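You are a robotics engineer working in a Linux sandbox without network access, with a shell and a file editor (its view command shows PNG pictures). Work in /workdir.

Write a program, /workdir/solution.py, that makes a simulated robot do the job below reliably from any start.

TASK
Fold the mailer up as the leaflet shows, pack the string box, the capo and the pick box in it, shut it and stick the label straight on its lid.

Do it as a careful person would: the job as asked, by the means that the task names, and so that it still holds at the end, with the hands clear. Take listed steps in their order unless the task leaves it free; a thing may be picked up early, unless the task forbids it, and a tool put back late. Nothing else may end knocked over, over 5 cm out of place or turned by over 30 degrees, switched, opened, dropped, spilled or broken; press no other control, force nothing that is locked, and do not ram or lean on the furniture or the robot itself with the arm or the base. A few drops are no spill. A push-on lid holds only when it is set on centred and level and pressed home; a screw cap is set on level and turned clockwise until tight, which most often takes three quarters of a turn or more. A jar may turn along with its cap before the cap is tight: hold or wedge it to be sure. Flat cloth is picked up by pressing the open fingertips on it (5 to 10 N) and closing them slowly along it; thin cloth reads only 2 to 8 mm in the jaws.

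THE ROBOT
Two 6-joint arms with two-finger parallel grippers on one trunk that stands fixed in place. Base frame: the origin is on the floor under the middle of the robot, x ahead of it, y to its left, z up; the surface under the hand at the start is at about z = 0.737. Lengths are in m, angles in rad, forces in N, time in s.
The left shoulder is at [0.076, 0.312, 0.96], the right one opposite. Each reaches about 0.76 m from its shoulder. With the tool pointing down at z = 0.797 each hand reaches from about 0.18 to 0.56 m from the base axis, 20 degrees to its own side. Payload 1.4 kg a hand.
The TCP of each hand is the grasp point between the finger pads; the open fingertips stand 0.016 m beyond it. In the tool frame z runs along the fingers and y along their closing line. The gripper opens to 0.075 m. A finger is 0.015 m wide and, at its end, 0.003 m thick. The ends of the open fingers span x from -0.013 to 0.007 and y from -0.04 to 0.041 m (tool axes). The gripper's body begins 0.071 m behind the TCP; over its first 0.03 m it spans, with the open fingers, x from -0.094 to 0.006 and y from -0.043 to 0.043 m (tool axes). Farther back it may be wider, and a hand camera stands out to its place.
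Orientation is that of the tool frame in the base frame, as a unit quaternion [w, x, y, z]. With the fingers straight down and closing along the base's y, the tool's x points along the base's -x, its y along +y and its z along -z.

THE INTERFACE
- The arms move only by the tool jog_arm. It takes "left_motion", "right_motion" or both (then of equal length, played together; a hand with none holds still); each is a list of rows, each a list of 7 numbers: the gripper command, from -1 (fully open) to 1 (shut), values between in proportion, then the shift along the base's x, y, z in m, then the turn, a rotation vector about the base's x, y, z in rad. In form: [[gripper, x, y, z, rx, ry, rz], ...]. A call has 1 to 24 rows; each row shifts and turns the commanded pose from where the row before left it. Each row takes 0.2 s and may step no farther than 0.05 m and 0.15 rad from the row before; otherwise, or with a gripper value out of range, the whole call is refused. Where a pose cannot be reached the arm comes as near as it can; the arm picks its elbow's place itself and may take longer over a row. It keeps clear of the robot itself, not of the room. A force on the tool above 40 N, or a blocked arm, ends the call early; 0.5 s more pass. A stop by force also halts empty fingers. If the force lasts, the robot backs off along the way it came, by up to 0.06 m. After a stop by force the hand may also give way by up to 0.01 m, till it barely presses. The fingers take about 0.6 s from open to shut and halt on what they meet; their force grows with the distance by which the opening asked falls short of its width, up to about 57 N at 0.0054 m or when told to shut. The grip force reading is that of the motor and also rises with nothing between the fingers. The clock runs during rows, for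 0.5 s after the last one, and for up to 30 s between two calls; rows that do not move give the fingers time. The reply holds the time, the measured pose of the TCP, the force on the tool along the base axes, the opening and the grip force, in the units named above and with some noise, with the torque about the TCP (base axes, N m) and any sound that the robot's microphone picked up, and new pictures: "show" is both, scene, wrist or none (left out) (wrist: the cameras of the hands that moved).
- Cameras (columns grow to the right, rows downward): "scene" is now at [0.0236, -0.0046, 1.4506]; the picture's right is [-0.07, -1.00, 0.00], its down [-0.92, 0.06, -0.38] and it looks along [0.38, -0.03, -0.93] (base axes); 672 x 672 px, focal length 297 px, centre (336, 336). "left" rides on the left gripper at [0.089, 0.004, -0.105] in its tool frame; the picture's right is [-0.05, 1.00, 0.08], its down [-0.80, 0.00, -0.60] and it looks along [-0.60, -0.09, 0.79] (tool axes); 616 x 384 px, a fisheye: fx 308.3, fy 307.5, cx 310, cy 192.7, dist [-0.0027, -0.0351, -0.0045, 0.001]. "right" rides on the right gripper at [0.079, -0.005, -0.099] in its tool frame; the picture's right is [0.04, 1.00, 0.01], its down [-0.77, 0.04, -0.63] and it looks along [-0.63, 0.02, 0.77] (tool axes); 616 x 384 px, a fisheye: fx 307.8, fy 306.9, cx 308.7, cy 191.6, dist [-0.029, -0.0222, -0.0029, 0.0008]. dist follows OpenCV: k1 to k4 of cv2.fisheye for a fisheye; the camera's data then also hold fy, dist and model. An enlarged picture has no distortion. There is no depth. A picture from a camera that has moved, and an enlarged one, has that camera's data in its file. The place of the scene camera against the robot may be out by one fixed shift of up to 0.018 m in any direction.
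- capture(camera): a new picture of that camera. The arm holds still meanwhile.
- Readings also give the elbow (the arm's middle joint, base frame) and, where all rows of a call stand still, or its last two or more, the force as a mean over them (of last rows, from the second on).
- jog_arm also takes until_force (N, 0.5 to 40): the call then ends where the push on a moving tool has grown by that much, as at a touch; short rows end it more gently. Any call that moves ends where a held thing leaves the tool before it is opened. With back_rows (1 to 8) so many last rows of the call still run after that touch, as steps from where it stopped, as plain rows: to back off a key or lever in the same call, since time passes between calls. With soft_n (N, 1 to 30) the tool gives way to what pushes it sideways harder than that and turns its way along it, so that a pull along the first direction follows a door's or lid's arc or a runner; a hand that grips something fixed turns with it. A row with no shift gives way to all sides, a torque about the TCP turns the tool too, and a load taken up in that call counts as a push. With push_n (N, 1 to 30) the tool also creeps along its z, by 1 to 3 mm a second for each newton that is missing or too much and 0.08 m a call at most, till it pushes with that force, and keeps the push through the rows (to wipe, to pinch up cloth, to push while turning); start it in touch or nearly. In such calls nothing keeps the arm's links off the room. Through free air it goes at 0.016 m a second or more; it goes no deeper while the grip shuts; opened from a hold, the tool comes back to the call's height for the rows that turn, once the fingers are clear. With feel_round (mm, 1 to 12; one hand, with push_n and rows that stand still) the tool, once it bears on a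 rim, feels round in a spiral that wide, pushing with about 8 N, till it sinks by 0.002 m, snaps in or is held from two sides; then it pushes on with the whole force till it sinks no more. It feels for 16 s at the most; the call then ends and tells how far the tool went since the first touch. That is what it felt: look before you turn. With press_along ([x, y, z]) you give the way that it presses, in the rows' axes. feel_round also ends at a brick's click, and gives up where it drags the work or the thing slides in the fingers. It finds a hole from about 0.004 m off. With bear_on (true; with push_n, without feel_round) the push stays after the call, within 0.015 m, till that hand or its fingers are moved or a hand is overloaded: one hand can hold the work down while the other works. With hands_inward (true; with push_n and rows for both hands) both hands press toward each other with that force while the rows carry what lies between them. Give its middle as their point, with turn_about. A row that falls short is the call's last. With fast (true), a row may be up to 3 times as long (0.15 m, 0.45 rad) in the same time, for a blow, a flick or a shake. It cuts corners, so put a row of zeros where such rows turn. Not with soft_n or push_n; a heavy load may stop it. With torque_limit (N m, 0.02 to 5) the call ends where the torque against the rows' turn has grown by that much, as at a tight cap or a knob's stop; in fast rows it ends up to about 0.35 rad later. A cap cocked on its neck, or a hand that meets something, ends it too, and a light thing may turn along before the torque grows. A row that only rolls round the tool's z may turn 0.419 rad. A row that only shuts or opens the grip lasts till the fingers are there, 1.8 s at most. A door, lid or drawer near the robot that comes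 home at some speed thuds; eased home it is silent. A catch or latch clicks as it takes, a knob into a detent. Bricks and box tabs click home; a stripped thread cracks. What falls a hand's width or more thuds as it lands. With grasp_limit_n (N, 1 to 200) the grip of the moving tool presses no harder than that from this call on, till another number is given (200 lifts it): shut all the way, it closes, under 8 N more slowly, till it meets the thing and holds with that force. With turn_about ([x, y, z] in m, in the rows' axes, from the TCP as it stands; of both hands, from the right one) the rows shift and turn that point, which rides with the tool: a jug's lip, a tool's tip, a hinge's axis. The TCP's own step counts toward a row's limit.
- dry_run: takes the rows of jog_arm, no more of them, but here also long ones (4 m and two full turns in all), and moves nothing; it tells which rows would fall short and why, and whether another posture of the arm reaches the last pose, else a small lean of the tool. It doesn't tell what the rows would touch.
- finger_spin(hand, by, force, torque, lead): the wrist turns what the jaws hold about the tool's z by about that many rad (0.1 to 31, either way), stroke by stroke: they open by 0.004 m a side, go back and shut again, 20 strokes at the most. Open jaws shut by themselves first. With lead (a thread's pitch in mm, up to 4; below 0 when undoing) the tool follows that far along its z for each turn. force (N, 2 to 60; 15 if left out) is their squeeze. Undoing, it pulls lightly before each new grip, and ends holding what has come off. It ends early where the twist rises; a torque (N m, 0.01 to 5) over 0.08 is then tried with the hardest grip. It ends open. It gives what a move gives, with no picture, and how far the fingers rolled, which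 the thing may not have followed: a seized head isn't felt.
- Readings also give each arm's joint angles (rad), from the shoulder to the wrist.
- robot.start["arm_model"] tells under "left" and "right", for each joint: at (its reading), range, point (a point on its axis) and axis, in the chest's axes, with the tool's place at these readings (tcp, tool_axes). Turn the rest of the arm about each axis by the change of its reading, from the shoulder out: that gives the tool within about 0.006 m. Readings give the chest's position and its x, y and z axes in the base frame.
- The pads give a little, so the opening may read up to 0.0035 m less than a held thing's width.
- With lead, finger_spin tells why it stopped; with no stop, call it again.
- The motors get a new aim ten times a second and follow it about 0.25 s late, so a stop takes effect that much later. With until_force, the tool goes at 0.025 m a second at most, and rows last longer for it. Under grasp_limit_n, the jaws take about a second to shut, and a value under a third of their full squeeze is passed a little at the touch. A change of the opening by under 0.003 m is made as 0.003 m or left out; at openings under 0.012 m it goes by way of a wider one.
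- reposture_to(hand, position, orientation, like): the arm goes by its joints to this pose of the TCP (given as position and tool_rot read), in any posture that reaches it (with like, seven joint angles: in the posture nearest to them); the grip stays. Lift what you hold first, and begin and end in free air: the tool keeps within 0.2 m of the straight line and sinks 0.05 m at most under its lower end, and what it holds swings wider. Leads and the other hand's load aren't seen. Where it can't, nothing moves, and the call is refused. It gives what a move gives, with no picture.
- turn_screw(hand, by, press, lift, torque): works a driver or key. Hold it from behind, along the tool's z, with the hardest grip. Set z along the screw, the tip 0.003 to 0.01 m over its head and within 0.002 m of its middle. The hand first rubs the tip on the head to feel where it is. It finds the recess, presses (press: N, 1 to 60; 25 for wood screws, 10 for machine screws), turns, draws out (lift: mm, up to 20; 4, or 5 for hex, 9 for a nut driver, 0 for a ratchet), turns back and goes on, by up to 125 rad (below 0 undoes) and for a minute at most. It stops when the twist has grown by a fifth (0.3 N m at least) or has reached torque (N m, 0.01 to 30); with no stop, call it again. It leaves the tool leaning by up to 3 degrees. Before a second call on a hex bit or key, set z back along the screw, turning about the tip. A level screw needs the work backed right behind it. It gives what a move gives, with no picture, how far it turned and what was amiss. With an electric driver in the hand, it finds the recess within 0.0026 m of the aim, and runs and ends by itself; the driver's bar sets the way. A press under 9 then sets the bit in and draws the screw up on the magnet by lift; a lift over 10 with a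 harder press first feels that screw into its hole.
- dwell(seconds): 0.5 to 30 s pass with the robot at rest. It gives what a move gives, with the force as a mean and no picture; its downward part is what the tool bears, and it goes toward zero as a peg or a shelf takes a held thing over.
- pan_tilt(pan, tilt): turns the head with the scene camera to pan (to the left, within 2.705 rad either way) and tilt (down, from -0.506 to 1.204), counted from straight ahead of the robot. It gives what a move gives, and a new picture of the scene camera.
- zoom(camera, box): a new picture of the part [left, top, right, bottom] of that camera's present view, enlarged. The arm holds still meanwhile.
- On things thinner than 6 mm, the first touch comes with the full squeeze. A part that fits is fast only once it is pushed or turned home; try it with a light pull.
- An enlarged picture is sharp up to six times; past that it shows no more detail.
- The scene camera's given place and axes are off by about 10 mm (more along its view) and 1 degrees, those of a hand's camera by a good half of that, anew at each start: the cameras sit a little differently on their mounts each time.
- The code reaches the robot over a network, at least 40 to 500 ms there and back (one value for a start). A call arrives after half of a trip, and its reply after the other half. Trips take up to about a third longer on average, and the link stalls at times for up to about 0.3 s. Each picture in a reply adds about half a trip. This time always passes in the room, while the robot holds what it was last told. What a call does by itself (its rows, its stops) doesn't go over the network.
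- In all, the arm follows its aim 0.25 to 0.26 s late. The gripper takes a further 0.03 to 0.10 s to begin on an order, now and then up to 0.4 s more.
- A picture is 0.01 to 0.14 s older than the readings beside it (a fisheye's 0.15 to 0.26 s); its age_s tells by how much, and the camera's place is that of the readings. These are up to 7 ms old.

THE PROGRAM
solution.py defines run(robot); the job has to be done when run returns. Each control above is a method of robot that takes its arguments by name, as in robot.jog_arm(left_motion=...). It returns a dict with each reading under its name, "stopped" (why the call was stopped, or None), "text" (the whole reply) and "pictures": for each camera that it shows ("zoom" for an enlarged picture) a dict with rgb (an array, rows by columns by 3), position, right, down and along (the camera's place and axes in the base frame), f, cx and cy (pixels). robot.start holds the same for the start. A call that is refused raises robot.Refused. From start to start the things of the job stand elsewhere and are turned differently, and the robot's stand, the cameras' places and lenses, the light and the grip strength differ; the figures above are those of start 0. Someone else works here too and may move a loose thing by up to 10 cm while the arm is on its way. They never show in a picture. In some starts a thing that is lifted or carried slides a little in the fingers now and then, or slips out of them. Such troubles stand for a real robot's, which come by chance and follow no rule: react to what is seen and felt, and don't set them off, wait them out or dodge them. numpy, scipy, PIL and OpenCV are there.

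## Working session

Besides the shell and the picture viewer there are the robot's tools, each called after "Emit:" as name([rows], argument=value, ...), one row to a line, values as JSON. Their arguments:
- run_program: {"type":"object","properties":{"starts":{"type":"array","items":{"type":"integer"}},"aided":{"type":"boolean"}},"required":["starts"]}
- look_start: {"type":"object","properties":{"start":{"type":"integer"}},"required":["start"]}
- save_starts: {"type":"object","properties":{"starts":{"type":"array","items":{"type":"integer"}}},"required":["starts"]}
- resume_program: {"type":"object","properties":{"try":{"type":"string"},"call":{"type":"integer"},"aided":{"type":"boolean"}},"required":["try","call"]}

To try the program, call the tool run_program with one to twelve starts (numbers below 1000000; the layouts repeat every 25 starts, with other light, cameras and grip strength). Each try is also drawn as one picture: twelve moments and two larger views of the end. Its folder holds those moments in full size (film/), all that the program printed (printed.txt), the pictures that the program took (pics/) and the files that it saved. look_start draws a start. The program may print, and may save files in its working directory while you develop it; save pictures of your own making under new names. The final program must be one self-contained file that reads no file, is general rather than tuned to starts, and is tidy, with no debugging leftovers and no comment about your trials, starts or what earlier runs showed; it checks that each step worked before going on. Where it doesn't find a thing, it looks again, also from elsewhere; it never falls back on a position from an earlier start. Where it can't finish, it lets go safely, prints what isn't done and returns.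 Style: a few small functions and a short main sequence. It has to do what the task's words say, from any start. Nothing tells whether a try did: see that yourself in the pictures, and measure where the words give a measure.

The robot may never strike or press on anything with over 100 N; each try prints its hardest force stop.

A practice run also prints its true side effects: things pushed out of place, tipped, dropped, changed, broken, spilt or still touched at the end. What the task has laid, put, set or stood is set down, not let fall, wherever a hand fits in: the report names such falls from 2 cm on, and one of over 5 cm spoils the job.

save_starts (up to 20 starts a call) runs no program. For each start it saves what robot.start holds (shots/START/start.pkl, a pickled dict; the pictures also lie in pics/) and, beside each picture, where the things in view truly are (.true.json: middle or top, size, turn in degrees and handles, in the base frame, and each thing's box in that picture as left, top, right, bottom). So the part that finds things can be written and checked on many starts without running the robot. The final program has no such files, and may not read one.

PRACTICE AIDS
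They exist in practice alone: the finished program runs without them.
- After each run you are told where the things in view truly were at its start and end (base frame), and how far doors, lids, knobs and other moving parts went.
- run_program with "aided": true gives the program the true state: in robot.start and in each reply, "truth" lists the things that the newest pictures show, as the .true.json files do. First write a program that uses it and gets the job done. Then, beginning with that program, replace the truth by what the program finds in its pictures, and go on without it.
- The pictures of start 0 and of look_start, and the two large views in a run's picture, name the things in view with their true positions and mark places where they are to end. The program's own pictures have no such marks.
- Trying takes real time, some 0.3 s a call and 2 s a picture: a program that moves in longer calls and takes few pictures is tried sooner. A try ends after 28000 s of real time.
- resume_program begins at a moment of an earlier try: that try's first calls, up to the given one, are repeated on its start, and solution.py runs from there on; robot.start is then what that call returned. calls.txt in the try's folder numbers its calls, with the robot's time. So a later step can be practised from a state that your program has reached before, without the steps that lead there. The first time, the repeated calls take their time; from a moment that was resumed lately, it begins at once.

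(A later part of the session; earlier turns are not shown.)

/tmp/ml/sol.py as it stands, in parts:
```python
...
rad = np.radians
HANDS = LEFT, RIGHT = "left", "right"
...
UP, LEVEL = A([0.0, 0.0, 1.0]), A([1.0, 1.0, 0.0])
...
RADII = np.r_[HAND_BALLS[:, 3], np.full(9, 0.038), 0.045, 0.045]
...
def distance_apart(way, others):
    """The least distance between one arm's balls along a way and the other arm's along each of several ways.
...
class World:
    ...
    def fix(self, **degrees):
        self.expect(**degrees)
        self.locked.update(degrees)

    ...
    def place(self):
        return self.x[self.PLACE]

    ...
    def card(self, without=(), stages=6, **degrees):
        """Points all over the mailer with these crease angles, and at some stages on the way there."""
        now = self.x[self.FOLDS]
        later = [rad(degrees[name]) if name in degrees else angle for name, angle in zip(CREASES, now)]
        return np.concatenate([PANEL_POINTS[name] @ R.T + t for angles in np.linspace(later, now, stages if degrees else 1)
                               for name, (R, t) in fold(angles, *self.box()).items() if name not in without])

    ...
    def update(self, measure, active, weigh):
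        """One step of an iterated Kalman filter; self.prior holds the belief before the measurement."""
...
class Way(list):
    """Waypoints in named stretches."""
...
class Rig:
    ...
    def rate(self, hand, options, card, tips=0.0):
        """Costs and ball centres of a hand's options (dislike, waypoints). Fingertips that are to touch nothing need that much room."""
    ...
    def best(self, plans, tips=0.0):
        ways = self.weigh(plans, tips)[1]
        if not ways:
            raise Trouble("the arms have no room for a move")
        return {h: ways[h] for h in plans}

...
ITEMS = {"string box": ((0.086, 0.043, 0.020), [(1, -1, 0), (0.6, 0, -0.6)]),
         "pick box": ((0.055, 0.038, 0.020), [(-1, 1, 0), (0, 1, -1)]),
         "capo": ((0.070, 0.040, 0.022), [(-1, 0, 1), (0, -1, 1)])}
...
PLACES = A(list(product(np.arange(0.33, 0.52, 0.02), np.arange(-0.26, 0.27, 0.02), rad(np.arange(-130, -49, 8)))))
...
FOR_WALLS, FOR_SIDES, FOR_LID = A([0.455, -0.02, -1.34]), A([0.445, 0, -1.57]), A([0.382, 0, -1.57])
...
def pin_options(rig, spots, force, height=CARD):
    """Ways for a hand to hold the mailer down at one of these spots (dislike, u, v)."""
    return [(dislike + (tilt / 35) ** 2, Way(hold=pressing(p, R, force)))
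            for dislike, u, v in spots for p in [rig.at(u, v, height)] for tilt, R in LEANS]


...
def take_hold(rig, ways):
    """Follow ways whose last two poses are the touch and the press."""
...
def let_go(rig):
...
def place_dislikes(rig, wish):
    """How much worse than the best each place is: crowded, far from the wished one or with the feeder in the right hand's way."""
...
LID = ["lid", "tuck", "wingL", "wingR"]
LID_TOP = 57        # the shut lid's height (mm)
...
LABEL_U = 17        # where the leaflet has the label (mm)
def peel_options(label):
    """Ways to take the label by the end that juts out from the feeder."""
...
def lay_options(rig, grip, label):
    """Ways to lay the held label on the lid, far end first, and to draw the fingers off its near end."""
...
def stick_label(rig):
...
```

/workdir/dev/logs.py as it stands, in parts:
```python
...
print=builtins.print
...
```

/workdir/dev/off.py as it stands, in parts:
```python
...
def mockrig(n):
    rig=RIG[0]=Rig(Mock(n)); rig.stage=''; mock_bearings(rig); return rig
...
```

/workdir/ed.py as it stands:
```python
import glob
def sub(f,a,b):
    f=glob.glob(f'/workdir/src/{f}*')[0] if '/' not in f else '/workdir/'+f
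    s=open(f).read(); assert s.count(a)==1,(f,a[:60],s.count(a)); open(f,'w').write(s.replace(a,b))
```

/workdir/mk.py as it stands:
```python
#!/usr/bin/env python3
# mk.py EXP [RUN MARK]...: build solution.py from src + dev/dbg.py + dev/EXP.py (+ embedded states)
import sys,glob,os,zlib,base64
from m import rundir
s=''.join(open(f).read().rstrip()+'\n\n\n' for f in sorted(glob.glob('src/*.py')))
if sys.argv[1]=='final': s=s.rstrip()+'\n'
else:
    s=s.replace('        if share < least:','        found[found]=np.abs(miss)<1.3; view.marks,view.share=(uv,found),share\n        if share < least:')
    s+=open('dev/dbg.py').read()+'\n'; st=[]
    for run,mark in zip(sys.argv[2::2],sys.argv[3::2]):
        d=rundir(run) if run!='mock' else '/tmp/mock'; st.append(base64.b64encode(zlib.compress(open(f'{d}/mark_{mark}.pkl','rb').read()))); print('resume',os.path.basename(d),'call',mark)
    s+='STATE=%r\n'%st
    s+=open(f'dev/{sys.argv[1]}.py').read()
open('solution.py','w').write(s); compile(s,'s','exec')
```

```bash
cd /workdir && for f in runs/1[23]*/trace.txt; do awk -v f=$f '/sticking the label on/{s=1} s&&/best .*r\[ *17 /{print f,$0}' $f; done | awk '$4>9' | cut -c1-150; cat > /tmp/w1.py <<'E'
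exec(open('/workdir/dev/logs.py').read())
rig=mockrig(int(sys.argv[1])); w=rig.world
w.fix(front=89,back=90,lid=90,tuck=90,wingL=90,wingR=90,**{k+e:a for k,a in dict(outer=90,top=84,inner=96,fear=90,bear=90).items() for e in 'LR'})
w.x[w.PLACE]=[.43,-.14,rad(-82)]
T=rig.obstacles; label,feeder=T.pop('label'),T.pop('feeder'); peel=rig.best({RIGHT:(list(peel_options(label)),w.card())})[RIGHT]; T.update(label=label,feeder=feeder)
print(label.middle,label.axes[:,0],{k:b.middle.round(2) for k,b in T.items()})
def plans():
    return {RIGHT: (list(lay_options(rig, peel.take[-1], label)), w.card(LID + ["front"])),
            LEFT: (pin_options(rig, [(0, LABEL_U, 25)], 6, LID_TOP), w.card())}
ways=rig.best(plans())
B={h:rig.rate(h,[(0,ways[h])],[-UP])[1][0] for h in HANDS}
for i in range(11):
    out=[]
    for j in range(3):
        D=np.linalg.norm(B[RIGHT][i][:,:,None]-B[LEFT][j][:,None],axis=-1)-RADII[:,None]-RADII
        out.append((round(D.min()*1000),[int(k) for k in np.unravel_index(D.argmin(),D.shape)],int(distance_apart(B[RIGHT][i:i+1],B[LEFT][None,j:j+1])[0]*1000)))
    print(i,out)
E
python3 /tmp/w1.py 11 2>&1 | tail -16 | cut -c1-400
```

```text
runs/120_start66/trace.txt 827   best 13 r[ 17 -11 179] t50@-90 c@-0 | l[17 25 75] t55@-179 c@-107
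runs/120_start67/trace.txt 1090   best 15 r[ 17   5 192] t34@-90 c@-0 | l[17 25 75] t55@153 c@-136
runs/121_start54/trace.txt 766   best 51 r[ 17  -3 186] t51@-133 c@-23 | l[17 25 75] t55@159 c@-156
runs/121_start61/trace.txt 725   best 21 r[ 17 -11 179] t54@-120 c@-19 | l[17 25 75] t55@168 c@-147
runs/121_start90/trace.txt 691   best 17 r[ 17   5 192] t34@-90 c@-0 | l[17 25 75] t55@170 c@-119
runs/124_start102/trace.txt 1020   best 42 r[ 17   5 192] t37@-117 c@-9 | l[17 25 75] t55@178 c@-110
runs/124_start122/trace.txt 895   best 18 r[ 17   5 192] t34@-90 c@-0 | l[17 25 75] t55@176 c@-113
runs/126_start104/trace.txt 785   best 67 r[ 17  -3 186] t51@-133 c@-23 | l[17 25 75] t55@156 c@-132
runs/126_start110/trace.txt 686   best 20 r[ 17  -3 186] t42@-90 c@-0 | l[17 25 75] t55@145 c@-125
runs/126_start111/trace.txt 699   best 50 r[ 17 -11 179] t54@-120 c@-19 | l[17 25 75] t55@172 c@-143
runs/126_start119/trace.txt 799   best 11 r[ 17  -3 186] t42@-90 c@-0 | l[17 25 75] t55@180 c@-109
runs/130_start129/trace.txt 793   best 136 r[ 17 -11 179] t57@-129 c@-26 | l[17 25 75] t43@134 c@-46
runs/130_start144/trace.txt 886   best 10 r[ 17  -3 186] t42@-90 c@-0 | l[17 25 75] t55@179 c@-109
runs/130_start147/trace.txt 834   best 10 r[ 17 -11 179] t50@-90 c@-0 | l[17 25 75] t55@-178 c@-107
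  best 8 r[ 228 -124  101] t54@-140 c@-39
[ 0.4 -0.4  0.8] [ 1.  -0.2  0. ] {'robot': array([0. , 0. , 0.9]), 'string box': array([0.5, 0.3, 0.8]), 'pick box': array([0.6, 0.2, 0.8]), 'capo': array([0.5, 0.2, 0.8]), 'room': array([ 0.2, -1.1,  0.8]), 'tray': array([0.5, 0.2, 0.7]), 'leaflet': array([ 1.2, -0.3,  0.7]), 'label': array([ 0.4, -0.4,  0.8]), 'feeder': array([ 0.4, -0.4,  0.8])}
  best 53 r[ 17 -11 179] t54@-120 c@-19 | l[17 25 75] t55@172 c@-116
   why r 0 cost 3.9 d0.0 slack 641@9/4 table 55@7/23 robot 20@9/25 card 12@7/23 | [ 17 -24  82] t54@-120 c@-19
   why l 0 cost 4.8 d2.5 slack 656@0/2 table 56@1/2 card -0@1/2 | [17 25 54] t55@172 c@-116
0 [(18, [0, 38, 35], 6), (23, [0, 38, 35], 7), (22, [0, 38, 35], 7)]
1 [(11, [0, 23, 26], 10), (17, [0, 38, 35], 10), (17, [1, 38, 35], 7)]
2 [(6, [0, 23, 26], 5), (14, [0, 23, 26], 13), (12, [0, 23, 26], 10)]
3 [(9, [0, 23, 26], 8), (14, [0, 23, 26], 13), (12, [0, 23, 26], 12)]
4 [(5, [0, 22, 26], 4), (14, [0, 23, 26], 13), (13, [0, 23, 26], 13)]
5 [(0, [0, 22, 26], 0), (14, [0, 22, 26], 13), (12, [0, 22, 26], 11)]
6 [(-4, [0, 22, 26], -3), (7, [0, 22, 26], 7), (6, [0, 22, 26], 5)]
7 [(-6, [0, 22, 26], -6), (2, [0, 22, 26], 1), (0, [0, 22, 26], 0)]
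8 [(-7, [0, 22, 26], -6), (4, [0, 22, 26], 4), (2, [0, 22, 26], 2)]
9 [(21, [0, 22, 26], 20), (28, [0, 22, 26], 27), (26, [0, 22, 26], 26)]
10 [(32, [0, 22, 26], 32), (45, [0, 22, 26], 45), (43, [0, 22, 26], 43)]
```

```bash
cd /workdir && cat > /tmp/e3.py <<'E'
from ed import sub
sub('l_', '''def peel_label(rig, way):
''', '''def tack_options(rig):
    """Ways for the left hand to hold the label's far end on the lid once it is laid."""
    return [(dislike, Way(wait=way[:1] * 7, hold=way, stay=way[-1:]))
            for dislike, way in pin_options(rig, [(0, LABEL_U, 25), (5, LABEL_U, 34)], 6, LID_TOP) if way[0].R[:, 2] @ rig.way(1, -1) > 0.1]


def peel_label(rig, way):
''')
sub('l_', '''world.card(LID + ["front"])),
                LEFT: (pin_options(rig, [(0, LABEL_U, 25)], 6, LID_TOP), world.card())}''', '''world.card(LID + ["front"])), LEFT: (tack_options(rig), world.card())}''')
sub('l_', "take_hold(rig, {LEFT: ways[LEFT]})", "take_hold(rig, {LEFT: ways[LEFT].hold})")
E
PYTHONPATH=. python3 /tmp/e3.py; sed -n '/^def mock_bearings/,/^def [a-z]/p' dev/dbg.py | cut -c1-200 | head -30; grep -n "offline\|MOCK\|mock" dev/dbg.py | cut -c1-160
```

```text
def mock_bearings(rig):
    T={t['name']:t for t in rig.robot.start['truth']}; m=T['mailer']; w=rig.world; rig.turn_head(0,1.15)
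    w.x[w.BOX]=[*m['centre'][:2],m['centre'][2]-.0014,0,0,rad(m['yaw'])]; w.reset(slice(None),w.x,0); middle=rig.at(0,0)
    for n in ITEMS: rig.obstacles[n]=true_block(T[n])
    note_label(rig,true_block(T['label'],90))
    rig.obstacles['tray']=true_block(T['spares tray']) if 'spares tray' in T else Block(rig.obstacles['capo'].middle*LEVEL+middle*UP,frame(UP,x=rig.obstacles['pick box'].middle-rig.obstacles['string b
    view=rig.head; yaws=np.arcsin(rig.obstacles['label'].axes[1,0])+rad(np.arange(-6,7,1.5))
    rig.table=find_border(view,-brownness(view.rgb),.8,middle-[.17,0,0],(.11,.01),yaws)
    rig.obstacles["leaflet"]=find_border(view,whiteness(view.rgb),.36,rig.table.middle,(.04,.08),yaws)
    mock_vision(rig)
    rig.park()
def drive(robot,last=None,first=None):
5:def MOCK(rig=None): return type((rig or RIG[0]).robot).__name__=='Mock'
8:    if r is None or MOCK(r): builtins.print(*a,**k)
42:    if MOCK(rig) and name is None: return
50:    if MOCK(rig) and 'rundir' not in globals(): mock_vision(rig)
70:    if not MOCK(rig): rig.close_view(rig.at(u,v,w),half); tell(rig,tag,False)
122:    if rig is not None and MOCK(rig) and not hasattr(rig,'offline'): return True
124:    if rig is not None and not MOCK(rig) and not LOOKING and rig.stage!='finding the things': record(rig,view.name,x0,None)
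125:    if rig is None or MOCK(rig): return r
131:    if MOCK(rig) and not hasattr(rig,'offline'): return
136:        if not MOCK(rig): record(rig,'zoom',x0,[{k:list(v) for k,v in c.items()} for c in a],n)
145:    if k.get('wait',0)>=10 and not MOCK(self) and TRUTH: tell(self,' peak',False)
148:    if not MOCK(rig) and TRUTH: tell(rig,' done F%.0f/%.0f'%tuple(FMAX.values()),False)
157:    if MOCK(rig) and not hasattr(rig,'offline'): rig.park(); return rig.obstacles[name]
164:Rig.pose=lambda s,h: (s.goal[h].p.copy(),s.goal[h].R) if MOCK(s) else _pose(s,h)
165:Rig.gap=lambda s,h: max(s.goal[h].gap,.009 if any(f.name=='take_hold' for f in traceback.extract_stack()) else .04 if s.stage.startswith('pack') else .0022)
166:Rig.heard=lambda s,n: 1 if MOCK(s) else _heard(s,n)
168:def mock_vision(rig):
172:def mock_bearings(rig):
181:    mock_vision(rig)
189:            (mock_bearings if MOCK(rig) and step is get_bearings else step)(rig)
191:            if MOCK(rig): mark(rig,name.replace(' ','_'))
195:    if not MOCK(rig): mark(rig)
201:    if not MOCK(rig): tell(rig,' prised',False)
210:        if MOCK(rig): return
228:    if not MOCK(self):
234:    if MOCK(rig): return np.abs(rig.local(rig.obstacles[name].middle)[:2]).max()<70
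245:    if MOCK(rig): return rig.world.angle('lid')>80
```

```bash
cd /workdir && cat > /tmp/w2.py <<'E'
exec(open('/workdir/dev/logs.py').read())
import time
for n in map(int,sys.argv[1:]):
    rig=mockrig(n); w=rig.world; t0=time.time()
    w.fix(front=89,back=90,lid=90,tuck=90,wingL=90,wingR=90,**{k+e:a for k,a in dict(outer=90,top=84,inner=96,fear=90,bear=90).items() for e in 'LR'})
    for k in ITEMS: del rig.obstacles[k]
    w.x[w.PLACE]=PLACES[place_dislikes(rig,FOR_LID).argmin()]
    print('==',n,w.place().round(2).tolist())
    try: stick_label(rig); let_go(rig)
    except Trouble as e: print('FAIL',e)
    print('  time %.0f'%(time.time()-t0))
E
(OMP_NUM_THREADS=1 python3 /tmp/w2.py 0 2 4 6 8 10 12 14 16 18 20 22 24 > /tmp/w2a.txt 2>&1 &  OMP_NUM_THREADS=1 python3 /tmp/w2.py 11 1 3 5 7 9 13 15 17 19 21 23 > /tmp/w2b.txt 2>&1; wait); cat /tmp/w2a.txt /tmp/w2b.txt | grep "==\|FAIL\|best.*r\[ *17\|time\|goal\|Error" | sed 's/  */ /g' | tr '\n' ' ' | sed 's/==/\n/g' | cut -c1-220
```

```text
 0 [0.39, -0.0, -1.57]  here 38 -> goal (0.43 0.02 -74) dislike 8  best 4 r[ 17 -11 179] t50@-90 c@-0 | l[17 25 75] t43@164 c@-129  time 9 
 2 [0.37, 0.1, -1.57]  here inf -> goal (0.41 0.06 -74) dislike 4  best 8 r[ 17 -3 186] t42@-90 c@-0 | l[17 25 75] t55@164 c@-124  time 9 
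 4 [0.39, -0.08, -1.57]  here inf -> goal (0.41 -0.10 -74) dislike 6  best 123 r[ 17 -11 179] t57@-129 c@-26 | l[17 34 75] t55@164 c@-124  time 15 
 6 [0.41, -0.0, -1.57]  here 36 -> goal (0.43 -0.00 -74) dislike 6  best 3 r[ 17 -11 179] t50@-90 c@-0 | l[17 25 75] t43@164 c@-129  time 8 
 8 [0.37, 0.02, -1.57]  here 63 -> goal (0.39 -0.00 -74) dislike 2  best 7 r[ 17 -3 186] t42@-90 c@-0 | l[17 25 75] t43@134 c@-136  time 8 
 10 [0.39, -0.0, -1.57]  here 33 -> goal (0.41 -0.00 -74) dislike 5  best 5 r[ 17 -3 186] t42@-90 c@-0 | l[17 25 75] t43@164 c@-129  time 8 
 12 [0.37, 0.06, -1.57]  here 300 -> goal (0.43 -0.00 -74) dislike 5  best 5 r[ 17 -11 179] t50@-90 c@-0 | l[17 25 75] t43@164 c@-129  time 9 
 14 [0.35, -0.0, -1.71]  here inf -> goal (0.41 0.06 -74) dislike 8  best 8 r[ 17 -3 186] t42@-90 c@-0 | l[17 25 75] t55@164 c@-124  time 10 
 16 [0.37, 0.04, -1.57]  here 65 -> goal (0.41 -0.00 -74) dislike 3  best 5 r[ 17 -3 186] t42@-90 c@-0 | l[17 25 75] t43@164 c@-129  time 9 
 18 [0.39, -0.0, -1.57]  here 36 -> goal (0.41 -0.00 -74) dislike 5  best 5 r[ 17 -3 186] t42@-90 c@-0 | l[17 25 75] t43@164 c@-129  time 8 
 20 [0.39, 0.04, -1.43]  here 22 -> goal (0.41 -0.00 -74) dislike 2  best 5 r[ 17 -3 186] t42@-90 c@-0 | l[17 25 75] t43@164 c@-129  time 7 
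 22 [0.39, -0.0, -1.71]  here 187 -> goal (0.43 -0.08 -82) dislike 5  best 8 r[ 17 -11 179] t50@-90 c@-0 | l[17 25 75] t55@172 c@-143  time 10 
 24 [0.39, -0.0, -1.57]  here 36 -> goal (0.45 -0.00 -82) dislike 6  best 5 r[ 17 -11 179] t50@-90 c@-0 | l[17 25 75] t30@142 c@-4  time 9 
 11 [0.39, -0.0, -1.57]  here inf -> goal (0.43 -0.14 -82) dislike 11  best 54 r[ 17 -11 179] t54@-120 c@-19 | l[17 25 75] t55@172 c@-143  time 16 
 1 [0.41, -0.0, -1.57]  here 37 -> goal (0.43 -0.00 -82) dislike 6  best 8 r[ 17 -11 179] t50@-90 c@-0 | l[17 25 75] t55@142 c@142  time 11 
 3 [0.37, -0.0, -1.71]  here 915 -> goal (0.43 -0.14 -82) dislike 10  best 8 r[ 17 -11 179] t50@-90 c@-0 | l[17 25 75] t55@172 c@-116  time 12 
 5 [0.39, -0.0, -1.57]  here 43 -> goal (0.45 -0.00 -82) dislike 5  best 5 r[ 17 -11 179] t50@-90 c@-0 | l[17 25 75] t55@172 c@-116  time 8 
 7 [0.39, 0.06, -1.43]  here 40 -> goal (0.45 0.02 -74) dislike 7  best 2 r[ 17 -11 179] t50@-90 c@-0 | l[17 25 75] t43@164 c@-129  time 9 
 9 [0.39, 0.04, -1.57]  here 67 -> goal (0.43 -0.00 -74) dislike 4  best 5 r[ 17 -11 179] t50@-90 c@-0 | l[17 25 75] t43@164 c@-129  time 9 
 13 [0.37, 0.02, -1.57]  here 51 -> goal (0.41 0.02 -74) dislike 4  best 6 r[ 17 -3 186] t42@-90 c@-0 | l[17 25 75] t30@134 c@-12  time 9 
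 15 [0.37, 0.02, -1.57]  here 60 -> goal (0.43 -0.00 -74) dislike 5  best 3 r[ 17 -11 179] t50@-90 c@-0 | l[17 25 75] t43@164 c@-129  time 8 
 17 [0.39, -0.0, -1.43]  best 19 r[ 17 5 192] t34@-90 c@-0 | l[17 25 75] t55@172 c@-116  time 3 
 19 [0.35, -0.0, -1.85]  here inf -> goal (0.39 -0.18 -90) dislike 3  best 17 r[ 17 -3 186] t42@-90 c@-0 | l[17 25 75] t55@180 c@-108  time 12 
 21 [0.39, 0.04, -1.43]  here 26 -> goal (0.41 -0.00 -74) dislike 2  best 6 r[ 17 -3 186] t42@-90 c@-0 | l[17 25 75] t43@164 c@-129  time 8 
 23 [0.39, -0.02, -1.57]  here 30 -> goal (0.43 -0.04 -74) dislike 8  best 5 r[ 17 -11 179] t50@-90 c@-0 | l[17 25 75] t43@164 c@-129  time 9 
```

```bash
cd /workdir && sed -n '/== 4 /,/time/p' /tmp/w2a.txt | cut -c1-190; ./tr 130_start129 740 | cut -c1-150;  awk '$1>=750 && $1<=795' runs/130_start129/trace.txt | grep "why\|best\|plan" | cut -c1-190 | tail -12
```

```text
== 4 [0.39, -0.08, -1.57]
  best 20 r[ 361 -104  103] t51@-151 c@-41
  here inf -> goal (0.41 -0.10 -74) dislike 6
  MOVE to (0.410 -0.100 -74) crowd [0. 0. 0. 0. 0.]
  best 4 l[-144    5   72] t30@150 c@-30 | r[144   5  72] t30@-30 c@-176
  plan 115 13s r[ 17 -11 179] t57@-129 c@-26 | l[17 34 75] t55@164 c@-124
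   why r 0 cost 68.9 d0.0 slack 554@9/4 table 46@7/23 robot -1@9/25 card -4@7/23 | [ 17 -24  82] t57@-129 c@-26
   why l 0 cost 2.5 d0.0 slack 773@0/4 table 56@8/2 card 0@8/2 | [17 34 75] t55@164 c@-124
  best 123 r[ 17 -11 179] t57@-129 c@-26 | l[17 34 75] t55@164 c@-124
   why r 0 cost 68.9 d0.0 slack 554@9/4 table 46@7/23 robot -1@9/25 card -4@7/23 | [ 17 -24  82] t57@-129 c@-26
   why l 0 cost 9.9 d7.5 slack 773@0/4 table 56@8/2 card 0@8/2 | [17 34 75] t55@164 c@-124
  best 44 travel
   why l 0 cost 1.0 d1.0 slack 275@3/3 table 77@26/2 card 21@26/2 | [-338  195  241] t40@-136 c@-89
  time 15
743 peak back=91 lid=91 tuck=89 wingL=88
744 done F15/11 
750 look (0.355 -0.054 -101) wingR=89~81
751 flush True lid None ~109
753 flush True lid None ~90
755 - sticking the label on 0
755 here inf -> goal (0.41 -0.08 -74) dislike 7
755 MOVE to (0.395 -0.095 -77) 
766 done F13/12 err [-14 3 0] 
770 MOVE to (0.410 -0.080 -74) 
779 done F7/7 
784 plan 134 13s r[ 17 -11 179] t57@-129 c@-26 | l[17 25 75] t43@134 c@-46
785 flush True lid None ~90
802 done F6/4 
808 flush True lid None ~90
819 label seen (array([15.2, 0.6, 57. ]), np.float64(0.3)) true (array([14.8, 1.2, 55. ]), 1.0)
821 flush True lid None ~90
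821 END ok t=1648 real 2788 cpu 295 MB 313
755   best 20 r[392   5 102] t51@-140 c@-30
755   best 8 l[-57  25  75] t15@-139 c@-49 | r[54 14 75] t0@-180 c@-79
770   best 3 l[-144    5   72] t30@162 c@129 | r[144   5  72] t30@-18 c@162
784   plan 134 13s r[ 17 -11 179] t57@-129 c@-26 | l[17 25 75] t43@134 c@-46
784    why r 0 cost 69.3 d0.0 slack 548@9/4 table 46@7/23 robot -1@9/25 card -4@7/23 | [ 17 -24  82] t57@-129 c@-26
784    why l 0 cost 17.5 d0.0 slack 229@0/2 table 50@1/16 card -3@1/10 | [17 25 54] t43@134 c@-46
793   best 136 r[ 17 -11 179] t57@-129 c@-26 | l[17 25 75] t43@134 c@-46
793    why r 0 cost 69.9 d0.0 slack 548@9/4 table 46@7/23 robot -1@9/25 card -4@7/23 | [ 17 -24  82] t57@-129 c@-26
793    why l 0 cost 19.0 d1.5 slack 230@0/2 table 50@1/16 card -3@1/10 | [17 25 54] t43@134 c@-46
```

View /workdir/runs/130_start129/film.png

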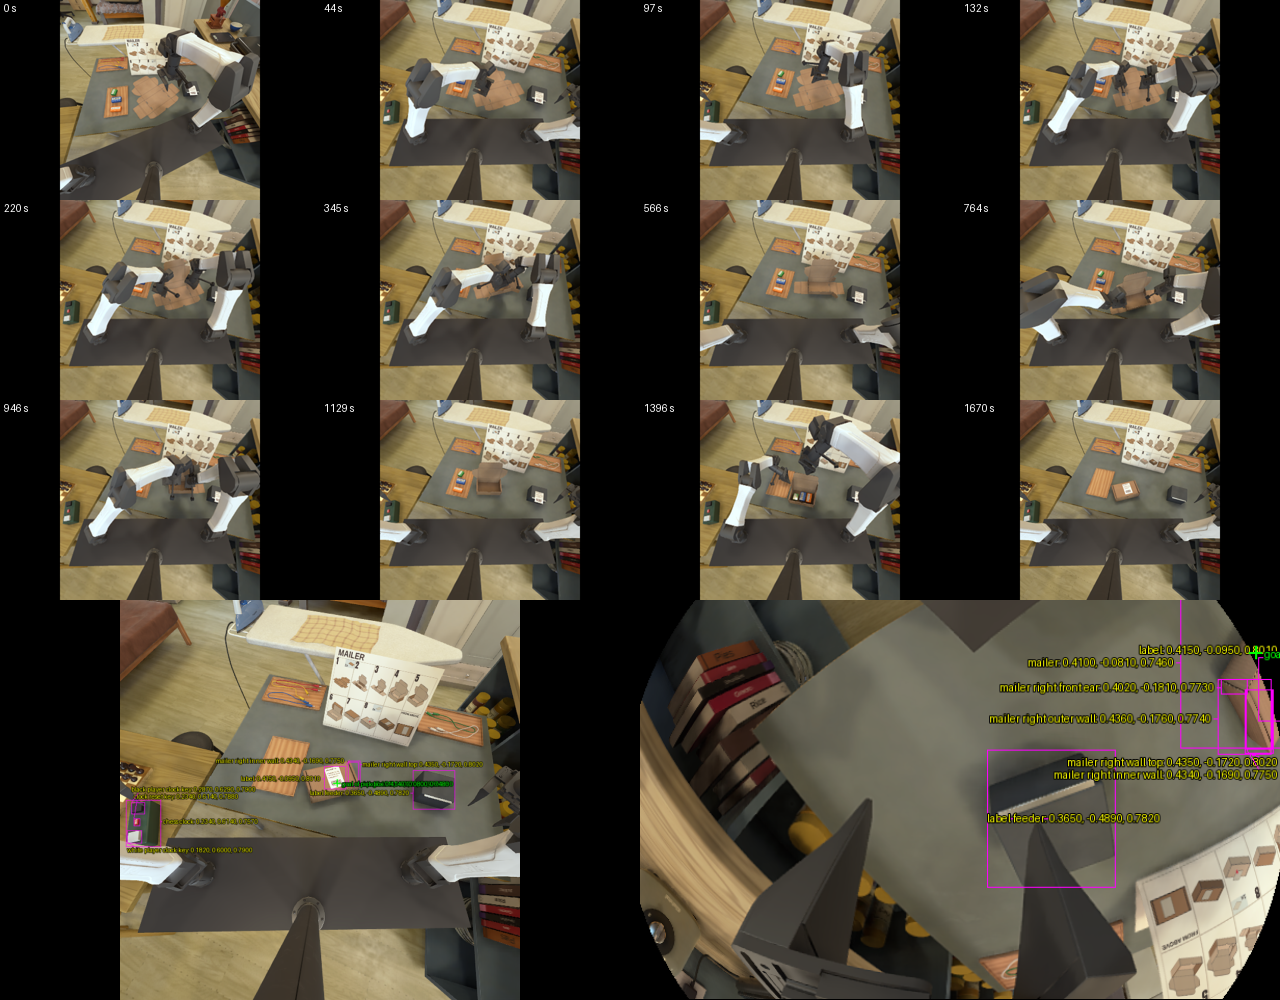

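```bash
cd /workdir && ./mk.py all && python3 -c "import ast;ast.parse(open('solution.py').read())" && cp -r src old/src_131 && pgrep -fa "mock|/tmp/"
```

```text
(no output)
```

Emit:
run_program(starts=[130,136,126,125,128,131,132,134,135,137,138,139], aided=true)

```text
start 130: the program ran to its end; ended at 1752 s after 833 calls; force stops 1, the hardest at 40 N; side effects: none; picture: runs/131_start130/film.png
truly, at the start (base frame, m): mailer middle [0.456, 0.017, 0.733], turned 159.0 degrees; string box middle [0.433, 0.306, 0.747], turned -88.0 degrees; mailer inside top [0.455, 0.013, 0.734], turned 159.0 degrees; capo middle [0.512, 0.313, 0.748], turned -85.0 degrees; pick box middle [0.586, 0.32, 0.747], turned -82.0 degrees; label middle [0.576, -0.315, 0.806], turned -87.0 degrees; mailer right back ear middle [0.311, -0.022, 0.733], turned to 0.0 degrees (shut 90.0, open 0.0); mailer right lid wing middle [0.293, -0.112, 0.733], turned to 0.0 degrees (shut 90.0, open 0.0); mailer right wall top middle [0.31, 0.073, 0.733], turned to 0.0 degrees (shut 90.0, open 0.0); mailer right outer wall middle [0.339, 0.062, 0.733], turned to -0.0 degrees (shut 90.0, open 0.0); mailer right inner wall middle [0.281, 0.083, 0.733], turned to 0.0 degrees (shut 90.0, open 0.0); black player clock key middle [0.184, 0.649, 0.776], slid to -0.0 (shut 0.0, open 0.003); mailer lid middle [0.394, -0.148, 0.733], turned to -0.0 degrees (shut 90.0, open 0.0); mailer back wall middle [0.425, -0.067, 0.733], turned to -0.0 degrees (shut 90.0, open 0.0); clock reset key middle [0.131, 0.642, 0.773], slid to -0.0 (shut 0.0, open 0.003); white player clock key middle [0.078, 0.634, 0.776], slid to -0.0 (shut 0.0, open 0.003)
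truly, at the end (base frame, m): mailer middle [0.45, 0.0, 0.733], turned -83.0 degrees; mailer inside top [0.454, 0.0, 0.734], turned -83.0 degrees; pick box middle [0.445, 0.053, 0.745], turned 7.0 degrees; label middle [0.459, -0.017, 0.788], turned -82.0 degrees; black player clock key middle [0.184, 0.649, 0.776], slid to -0.0 (shut 0.0, open 0.003); empty can middle [0.233, -0.731, 0.948], turned -175.0 degrees; chess clock middle [0.131, 0.642, 0.743], turned -172.0 degrees; empty can middle [0.148, -0.738, 0.948], turned -175.0 degrees; spares tray middle [0.512, 0.313, 0.737], turned -85.0 degrees
truly, parts that move: mailer right back ear turns from 90 (shut) to 0 (open) degrees: 0 at the start, -13.1 to 166 on the way, 89.6 at the end; mailer right lid wing turns from 90 (shut) to 0 (open) degrees: 0 at the start, 0 to 145.8 on the way, 88.9 at the end; mailer right wall top turns from 90 (shut) to 0 (open) degrees: 0 at the start, -0.3 to 155.6 on the way, 82.3 at the end; mailer right outer wall turns from 90 (shut) to 0 (open) degrees: -0 at the start, -0 to 90.5 on the way, 89.5 at the end; mailer right inner wall turns from 90 (shut) to 0 (open) degrees: 0 at the start, -2 to 109.6 on the way, 96.9 at the end; black player clock key slides from 0 (shut) to 3 (open) mm: -0 at the start, -0 to -0 on the way, -0 at the end; mailer lid turns from 90 (shut) to 0 (open) degrees: -0 at the start, -0.5 to 91.1 on the way, 91.1 at the end; mailer back wall turns from 90 (shut) to 0 (open) degrees: -0 at the start, -0 to 147.9 on the way, 91.1 at the end

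start 136: the program ran to its end; ended at 1495 s after 752 calls; force stops 1, the hardest at 43 N; side effects: none; picture: runs/131_start136/film.png
truly, at the start (base frame, m): mailer middle [0.376, -0.082, 0.739], turned -84.0 degrees; string box middle [0.448, 0.267, 0.752], turned -105.0 degrees; mailer inside top [0.38, -0.082, 0.74], turned -84.0 degrees; capo middle [0.529, 0.25, 0.753], turned -102.0 degrees; pick box middle [0.616, 0.244, 0.752], turned 71.0 degrees; label middle [0.391, -0.411, 0.812], turned -102.0 degrees; mailer front wall middle [0.288, -0.091, 0.739], turned to 0.0 degrees (shut 90.0, open 0.0); mailer right front ear middle [0.301, -0.212, 0.739], turned to -0.0 degrees (shut 90.0, open 0.0); mailer right outer wall middle [0.389, -0.207, 0.739], turned to 0.0 degrees (shut 90.0, open 0.0); mailer right wall top middle [0.392, -0.238, 0.739], turned to 0.0 degrees (shut 90.0, open 0.0); mailer right inner wall middle [0.395, -0.268, 0.739], turned to 0.0 degrees (shut 90.0, open 0.0); black player clock key middle [0.286, 0.661, 0.779], slid to -0.0 (shut 0.0, open 0.003); mailer left front ear middle [0.276, 0.031, 0.739], turned to -0.0 degrees (shut 90.0, open 0.0); mailer back wall middle [0.465, -0.073, 0.739], turned to -0.0 degrees (shut 90.0, open 0.0); mailer right back ear middle [0.476, -0.195, 0.739], turned to 0.0 degrees (shut 90.0, open 0.0); mailer left outer wall middle [0.363, 0.043, 0.739], turned to 0.0 degrees (shut 90.0, open 0.0)
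truly, at the end (base frame, m): mailer middle [0.431, -0.143, 0.739], turned -82.0 degrees; mailer inside top [0.435, -0.142, 0.74], turned -82.0 degrees; label middle [0.439, -0.162, 0.793], turned -81.0 degrees; black player clock key middle [0.286, 0.661, 0.779], slid to -0.0 (shut 0.0, open 0.003); label feeder middle [0.428, -0.419, 0.775], turned -102.0 degrees; chess clock middle [0.259, 0.704, 0.748], turned 121.0 degrees; empty can middle [-0.06, -0.672, 0.959], turned 168.0 degrees; mailer right front ear middle [0.41, -0.242, 0.765], turned to 89.6 degrees (shut 90.0, open 0.0); mailer right wall top middle [0.444, -0.237, 0.794], turned to 82.0 degrees (shut 90.0, open 0.0); mailer right outer wall middle [0.445, -0.24, 0.766], turned to 89.5 degrees (shut 90.0, open 0.0); mailer right inner wall middle [0.444, -0.233, 0.768], turned to 97.2 degrees (shut 90.0, open 0.0); mailer right lid wing middle [0.443, -0.23, 0.771], turned to 88.9 degrees (shut 90.0, open 0.0); mailer front wall middle [0.37, -0.152, 0.766], turned to 89.2 degrees (shut 90.0, open 0.0); mailer tuck flap middle [0.373, -0.151, 0.765], turned to 88.6 degrees (shut 90.0, open 0.0); mailer lid middle [0.431, -0.143, 0.791], turned to 91.0 degrees (shut 90.0, open 0.0)
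truly, parts that move: mailer front wall turns from 90 (shut) to 0 (open) degrees: 0 at the start, 0 to 158.2 on the way, 89.2 at the end; mailer right front ear turns from 90 (shut) to 0 (open) degrees: -0 at the start, -69.4 to 169.2 on the way, 89.6 at the end; mailer right outer wall turns from 90 (shut) to 0 (open) degrees: 0 at the start, 0 to 90.5 on the way, 89.5 at the end; mailer right wall top turns from 90 (shut) to 0 (open) degrees: 0 at the start, -0.3 to 156.7 on the way, 82 at the end; mailer right inner wall turns from 90 (shut) to 0 (open) degrees: 0 at the start, -4.1 to 106.9 on the way, 97.2 at the end; black player clock key slides from 0 (shut) to 3 (open) mm: -0 at the start, -0 to -0 on the way, -0 at the end; mailer left front ear turns from 90 (shut) to 0 (open) degrees: -0 at the start, -69.4 to 153.5 on the way, 89.5 at the end; mailer back wall turns from 90 (shut) to 0 (open) degrees: -0 at the start, -0 to 148.6 on the way, 91.2 at the end

start 126: the program ran to its end; ended at 1690 s after 840 calls; force stops 0; side effects: none; picture: runs/131_start126/film.png
truly, at the start (base frame, m): mailer middle [0.498, 0.035, 0.74], turned 36.0 degrees; string box middle [0.445, 0.419, 0.753], turned -82.0 degrees; mailer inside top [0.496, 0.038, 0.741], turned 36.0 degrees; capo middle [0.532, 0.436, 0.754], turned -79.0 degrees; pick box middle [0.627, 0.438, 0.753], turned -5.0 degrees; label middle [0.649, -0.198, 0.813], turned -86.0 degrees; empty can middle [0.35, -0.655, 0.956], turned -169.0 degrees; empty can middle [0.266, -0.671, 0.956], turned -169.0 degrees; black player clock key middle [0.192, 0.771, 0.787], slid to -0.0 (shut 0.0, open 0.003); clock reset key middle [0.135, 0.774, 0.784], slid to -0.0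 (shut 0.0, open 0.003); white player clock key middle [0.078, 0.776, 0.787], slid to -0.0 (shut 0.0, open 0.003); chess clock middle [0.135, 0.774, 0.752], turned 177.0 degrees; mailer left inner wall middle [0.346, -0.075, 0.74], turned to -0.0 degrees (shut 90.0, open 0.0); mailer left front ear middle [0.45, -0.108, 0.74], turned to -0.0 degrees (shut 90.0, open 0.0); mailer left wall top middle [0.371, -0.057, 0.74], turned to 0.0 degrees (shut 90.0, open 0.0); mailer tuck flap middle [0.346, 0.246, 0.74], turned to 0.0 degrees (shut 90.0, open 0.0)
truly, at the end (base frame, m): mailer middle [0.43, 0.079, 0.74], turned -76.0 degrees; mailer inside top [0.433, 0.08, 0.741], turned -76.0 degrees; label middle [0.443, 0.062, 0.795], turned -76.0 degrees; empty can middle [0.35, -0.655, 0.956], turned -169.0 degrees; empty can middle [0.266, -0.671, 0.956], turned -169.0 degrees; chess clock middle [0.135, 0.774, 0.752], turned 177.0 degrees; spares tray middle [0.532, 0.436, 0.744], turned -79.0 degrees; mailer left wall top middle [0.406, 0.171, 0.795], turned to 92.1 degrees (shut 90.0, open 0.0); mailer left front ear middle [0.372, 0.163, 0.767], turned to 89.5 degrees (shut 90.0, open 0.0); mailer left outer wall middle [0.405, 0.175, 0.768], turned to 89.5 degrees (shut 90.0, open 0.0); mailer right front ear middle [0.42, -0.022, 0.767], turned to 89.5 degrees (shut 90.0, open 0.0); mailer left inner wall middle [0.407, 0.168, 0.768], turned to 87.7 degrees (shut 90.0, open 0.0); mailer left lid wing middle [0.407, 0.164, 0.772], turned to 88.3 degrees (shut 90.0, open 0.0); mailer right wall top middle [0.453, -0.013, 0.796], turned to 82.4 degrees (shut 90.0, open 0.0); mailer right outer wall middle [0.454, -0.016, 0.768], turned to 89.5 degrees (shut 90.0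, open 0.0); mailer right inner wall middle [0.452, -0.009, 0.769], turned to 96.8 degrees (shut 90.0, open 0.0)
truly, parts that move: black player clock key slides from 0 (shut) to 3 (open) mm: -0 at the start, -0 to -0 on the way, -0 at the end; clock reset key slides from 0 (shut) to 3 (open) mm: -0 at the start, -0 to -0 on the way, -0 at the end; white player clock key slides from 0 (shut) to 3 (open) mm: -0 at the start, -0 to -0 on the way, -0 at the end; mailer left inner wall turns from 90 (shut) to 0 (open) degrees: -0 at the start, -1 to 111.1 on the way, 87.7 at the end; mailer left front ear turns from 90 (shut) to 0 (open) degrees: -0 at the start, -70.9 to 166.4 on the way, 89.5 at the end; mailer left wall top turns from 90 (shut) to 0 (open) degrees: 0 at the start, 0 to 154.2 on the way, 92.1 at the end; mailer tuck flap turns from 90 (shut) to 0 (open) degrees: 0 at the start, -9.8 to 140.3 on the way, 88.6 at the end; mailer lid turns from 90 (shut) to 0 (open) degrees: -0 at the start, -2.3 to 91 on the way, 91 at the end

start 125: the program ran to its end; ended at 1684 s after 820 calls; force stops 0; side effects: none; picture: runs/131_start125/film.png
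truly, at the start (base frame, m): mailer middle [0.401, -0.107, 0.739], turned -34.0 degrees; string box middle [0.373, 0.289, 0.752], turned -86.0 degrees; mailer inside top [0.403, -0.104, 0.74], turned -34.0 degrees; capo middle [0.459, 0.3, 0.753], turned -82.0 degrees; pick box middle [0.559, 0.306, 0.753], turned -177.0 degrees; label middle [0.484, -0.361, 0.812], turned -83.0 degrees; mailer left front ear middle [0.251, -0.112, 0.739], turned to -0.0 degrees (shut 90.0, open 0.0); mailer front wall middle [0.352, -0.181, 0.739], turned to 0.0 degrees (shut 90.0, open 0.0); mailer left outer wall middle [0.296, -0.037, 0.739], turned to 0.0 degrees (shut 90.0, open 0.0); mailer left wall top middle [0.27, -0.02, 0.739], turned to 0.0 degrees (shut 90.0, open 0.0); mailer left inner wall middle [0.245, -0.003, 0.739], turned to 0.0 degrees (shut 90.0, open 0.0); mailer left back ear middle [0.348, 0.034, 0.739], turned to 0.0 degrees (shut 90.0, open 0.0); mailer back wall middle [0.45, -0.033, 0.739], turned to -0.0 degrees (shut 90.0, open 0.0); black player clock key middle [0.105, 0.75, 0.788], slid to -0.0 (shut 0.0, open 0.003); mailer right front ear middle [0.454, -0.248, 0.739], turned to -0.0 degrees (shut 90.0, open 0.0); mailer right outer wall middle [0.506, -0.177, 0.739], turned to 0.0 degrees (shut 90.0, open 0.0)
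truly, at the end (base frame, m): mailer middle [0.448, -0.001, 0.739], turned -82.0 degrees; pick box middle [0.449, 0.056, 0.751], turned -173.0 degrees; label middle [0.455, -0.02, 0.793], turned -81.0 degrees; empty can middle [0.146, -0.712, 0.953], turned -176.0 degrees; empty can middle [0.061, -0.719, 0.953], turned -176.0 degrees; spares tray middle [0.459, 0.3, 0.742], turned -82.0 degrees; label feeder middle [0.522, -0.356, 0.775], turned -83.0 degrees
truly, parts that move: mailer left front ear turns from 90 (shut) to 0 (open) degrees: -0 at the start, -70 to 154.7 on the way, 89.5 at the end; mailer front wall turns from 90 (shut) to 0 (open) degrees: 0 at the start, 0 to 158.4 on the way, 89.3 at the end; mailer left outer wall turns from 90 (shut) to 0 (open) degrees: 0 at the start, -2.5 to 91.8 on the way, 89.5 at the end; mailer left wall top turns from 90 (shut) to 0 (open) degrees: 0 at the start, 0 to 157.1 on the way, 92.3 at the end; mailer left inner wall turns from 90 (shut) to 0 (open) degrees: 0 at the start, -5.4 to 108.2 on the way, 87 at the end; mailer left back ear turns from 90 (shut) to 0 (open) degrees: 0 at the start, -28.4 to 166.9 on the way, 89.6 at the end; mailer back wall turns from 90 (shut) to 0 (open) degrees: -0 at the start, -0 to 147.9 on the way, 91.2 at the end; black player clock key slides from 0 (shut) to 3 (open) mm: -0 at the start, -0 to -0 on the way, -0 at the end

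start 128: the program ran to its end; ended at 1862 s after 837 calls; force stops 0; side effects: none; picture: runs/131_start128/film.png
truly, at the start (base frame, m): mailer middle [0.443, 0.141, 0.745], turned -94.0 degrees; string box middle [0.323, 0.443, 0.757], turned -77.0 degrees; mailer inside top [0.447, 0.141, 0.746], turned -94.0 degrees; capo middle [0.409, 0.468, 0.76], turned -74.0 degrees; pick box middle [0.505, 0.491, 0.759], turned 2.0 degrees; label middle [0.565, -0.142, 0.818], turned -80.0 degrees; mailer right front ear middle [0.346, 0.026, 0.745], turned to -0.0 degrees (shut 90.0, open 0.0); mailer left front ear middle [0.364, 0.269, 0.745], turned to -0.0 degrees (shut 90.0, open 0.0); spares tray middle [0.409, 0.468, 0.749], turned -74.0 degrees; mailer left inner wall middle [0.456, 0.328, 0.745], turned to 0.0 degrees (shut 90.0, open 0.0); mailer left wall top middle [0.454, 0.298, 0.745], turned to 0.0 degrees (shut 90.0, open 0.0); mailer front wall middle [0.354, 0.148, 0.745], turned to 0.0 degrees (shut 90.0, open 0.0); mailer right wall top middle [0.431, -0.015, 0.745], turned to 0.0 degrees (shut 90.0, open 0.0); mailer right outer wall middle [0.434, 0.016, 0.745], turned to 0.0 degrees (shut 90.0, open 0.0); mailer right inner wall middle [0.429, -0.045, 0.745], turned to 0.0 degrees (shut 90.0, open 0.0); mailer left outer wall middle [0.452, 0.267, 0.745], turned to 0.0 degrees (shut 90.0, open 0.0)
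truly, at the end (base frame, m): mailer middle [0.435, -0.142, 0.745], turned -82.0 degrees; string box middle [0.456, -0.189, 0.756], turned -171.0 degrees; capo middle [0.451, -0.132, 0.758], turned -175.0 degrees; pick box middle [0.451, -0.079, 0.757], turned 1.0 degrees; label middle [0.439, -0.161, 0.799], turned -82.0 degrees; empty can middle [0.284, -0.597, 0.965], turned -166.0 degrees; mailer right wall top middle [0.448, -0.236, 0.8], turned to 83.3 degrees (shut 90.0, open 0.0); mailer right outer wall middle [0.448, -0.239, 0.773], turned to 89.5 degrees (shut 90.0, open 0.0); mailer right lid wing middle [0.446, -0.228, 0.777], turned to 88.9 degrees (shut 90.0, open 0.0); mailer right inner wall middle [0.447, -0.232, 0.774], turned to 95.9 degrees (shut 90.0, open 0.0); empty can middle [0.202, -0.617, 0.965], turned -166.0 degrees; mailer front wall middle [0.374, -0.15, 0.772], turned to 89.7 degrees (shut 90.0, open 0.0); mailer tuck flap middle [0.377, -0.15, 0.771], turned to 88.0 degrees (shut 90.0, open 0.0); spares tray middle [0.409, 0.468, 0.749], turned -74.0 degrees; mailer lid middle [0.436, -0.142, 0.798], turned to 91.5 degrees (shut 90.0, open 0.0); mailer back wall middle [0.495, -0.133, 0.773], turned to 90.7 degrees (shut 90.0, open 0.0)
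truly, parts that move: mailer right front ear turns from 90 (shut) to 0 (open) degrees: -0 at the start, -71.6 to 171.9 on the way, 89.7 at the end; mailer left front ear turns from 90 (shut) to 0 (open) degrees: -0 at the start, -71.6 to 169.3 on the way, 89.8 at the end; mailer left inner wall turns from 90 (shut) to 0 (open) degrees: 0 at the start, -2.7 to 117.5 on the way, 90.6 at the end; mailer left wall top turns from 90 (shut) to 0 (open) degrees: 0 at the start, 0 to 154 on the way, 88.6 at the end; mailer front wall turns from 90 (shut) to 0 (open) degrees: 0 at the start, 0 to 158.8 on the way, 89.7 at the end; mailer right wall top turns from 90 (shut) to 0 (open) degrees: 0 at the start, -0.3 to 157.3 on the way, 83.3 at the end; mailer right outer wall turns from 90 (shut) to 0 (open) degrees: 0 at the start, 0 to 90.5 on the way, 89.5 at the end; mailer right inner wall turns from 90 (shut) to 0 (open) degrees: 0 at the start, -4.9 to 106.7 on the way, 95.9 at the end

start 131: the program ran to its end; ended at 1478 s after 789 calls; force stops 1, the hardest at 40 N; side effects: pa capo was dropped, not set down; capo was let fall 13 cm into its place; picture: runs/131_start131/film.png
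truly, at the start (base frame, m): mailer middle [0.473, -0.112, 0.744], turned -131.0 degrees; string box middle [0.538, 0.256, 0.757], turned -104.0 degrees; mailer inside top [0.476, -0.115, 0.746], turned -131.0 degrees; capo middle [0.616, 0.242, 0.759], turned -100.0 degrees; pick box middle [0.702, 0.229, 0.758], turned 150.0 degrees; label middle [0.473, -0.443, 0.818], turned -97.0 degrees; mailer right front ear middle [0.327, -0.146, 0.744], turned to -0.0 degrees (shut 90.0, open 0.0); mailer right outer wall middle [0.39, -0.207, 0.744], turned to 0.0 degrees (shut 90.0, open 0.0); mailer right wall top middle [0.37, -0.23, 0.744], turned to 0.0 degrees (shut 90.0, open 0.0); mailer right inner wall middle [0.35, -0.253, 0.744], turned to 0.0 degrees (shut 90.0, open 0.0); mailer front wall middle [0.407, -0.054, 0.744], turned to 0.0 degrees (shut 90.0, open 0.0); mailer right back ear middle [0.459, -0.262, 0.744], turned to 0.0 degrees (shut 90.0, open 0.0); mailer back wall middle [0.54, -0.171, 0.744], turned to -0.0 degrees (shut 90.0, open 0.0); mailer right lid wing middle [0.536, -0.31, 0.744], turned to 0.0 degrees (shut 90.0, open 0.0); white player clock key middle [0.32, 0.688, 0.79], slid to -0.0 (shut 0.0, open 0.003); clock reset key middle [0.373, 0.671, 0.787], slid to -0.0 (shut 0.0, open 0.003)
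truly, at the end (base frame, m): mailer middle [0.429, -0.001, 0.744], turned -74.0 degrees; label middle [0.441, -0.015, 0.799], turned -73.0 degrees; empty can middle [0.051, -0.696, 0.962], turned 170.0 degrees; white player clock key middle [0.32, 0.688, 0.79], slid to -0.0 (shut 0.0, open 0.003); empty can middle [-0.032, -0.681, 0.962], turned 170.0 degrees; clock reset key middle [0.373, 0.671, 0.787], slid to -0.0 (shut 0.0, open 0.003); chess clock middle [0.373, 0.671, 0.756], turned 162.0 degrees; black player clock key middle [0.426, 0.654, 0.79], slid to -0.0 (shut 0.0, open 0.003); label feeder middle [0.511, -0.447, 0.78], turned -97.0 degrees
truly, parts that move: mailer right front ear turns from 90 (shut) to 0 (open) degrees: -0 at the start, -40.5 to 167.3 on the way, 89.6 at the end; mailer right outer wall turns from 90 (shut) to 0 (open) degrees: 0 at the start, 0 to 90.5 on the way, 89.5 at the end; mailer right wall top turns from 90 (shut) to 0 (open) degrees: 0 at the start, -0.3 to 157 on the way, 84.2 at the end; mailer right inner wall turns from 90 (shut) to 0 (open) degrees: 0 at the start, -5.7 to 107.9 on the way, 95 at the end; mailer front wall turns from 90 (shut) to 0 (open) degrees: 0 at the start, 0 to 149.8 on the way, 89.3 at the end; mailer right back ear turns from 90 (shut) to 0 (open) degrees: 0 at the start, -56.1 to 172 on the way, 89.6 at the end; mailer back wall turns from 90 (shut) to 0 (open) degrees: -0 at the start, -0 to 155.3 on the way, 91.1 at the end; mailer right lid wing turns from 90 (shut) to 0 (open) degrees: 0 at the start, 0 to 145.6 on the way, 88.9 at the end

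start 132: the program ran to its end; ended at 1633 s after 793 calls; force stops 1, the hardest at 40 N; side effects: none; picture: runs/131_start132/film.png
truly, at the start (base frame, m): mailer middle [0.344, 0.01, 0.736], turned -88.0 degrees; string box middle [0.407, 0.363, 0.751], turned -87.0 degrees; mailer inside top [0.348, 0.011, 0.738], turned -88.0 degrees; capo middle [0.49, 0.372, 0.751], turned -84.0 degrees; pick box middle [0.57, 0.35, 0.749], turned -112.0 degrees; label middle [0.482, -0.247, 0.81], turned -91.0 degrees; mailer front wall middle [0.255, 0.008, 0.736], turned to 0.0 degrees (shut 90.0, open 0.0); mailer right front ear middle [0.26, -0.114, 0.736], turned to -0.0 degrees (shut 90.0, open 0.0); mailer right outer wall middle [0.348, -0.115, 0.736], turned to 0.0 degrees (shut 90.0, open 0.0); mailer left front ear middle [0.253, 0.13, 0.736], turned to -0.0 degrees (shut 90.0, open 0.0); mailer right wall top middle [0.349, -0.146, 0.736], turned to 0.0 degrees (shut 90.0, open 0.0); mailer back wall middle [0.433, 0.013, 0.736], turned to -0.0 degrees (shut 90.0, open 0.0); mailer left outer wall middle [0.34, 0.136, 0.736], turned to 0.0 degrees (shut 90.0, open 0.0); mailer right inner wall middle [0.35, -0.177, 0.736], turned to 0.0 degrees (shut 90.0, open 0.0); mailer right back ear middle [0.436, -0.109, 0.736], turned to 0.0 degrees (shut 90.0, open 0.0); mailer left wall top middle [0.339, 0.167, 0.736], turned to 0.0 degrees (shut 90.0, open 0.0)
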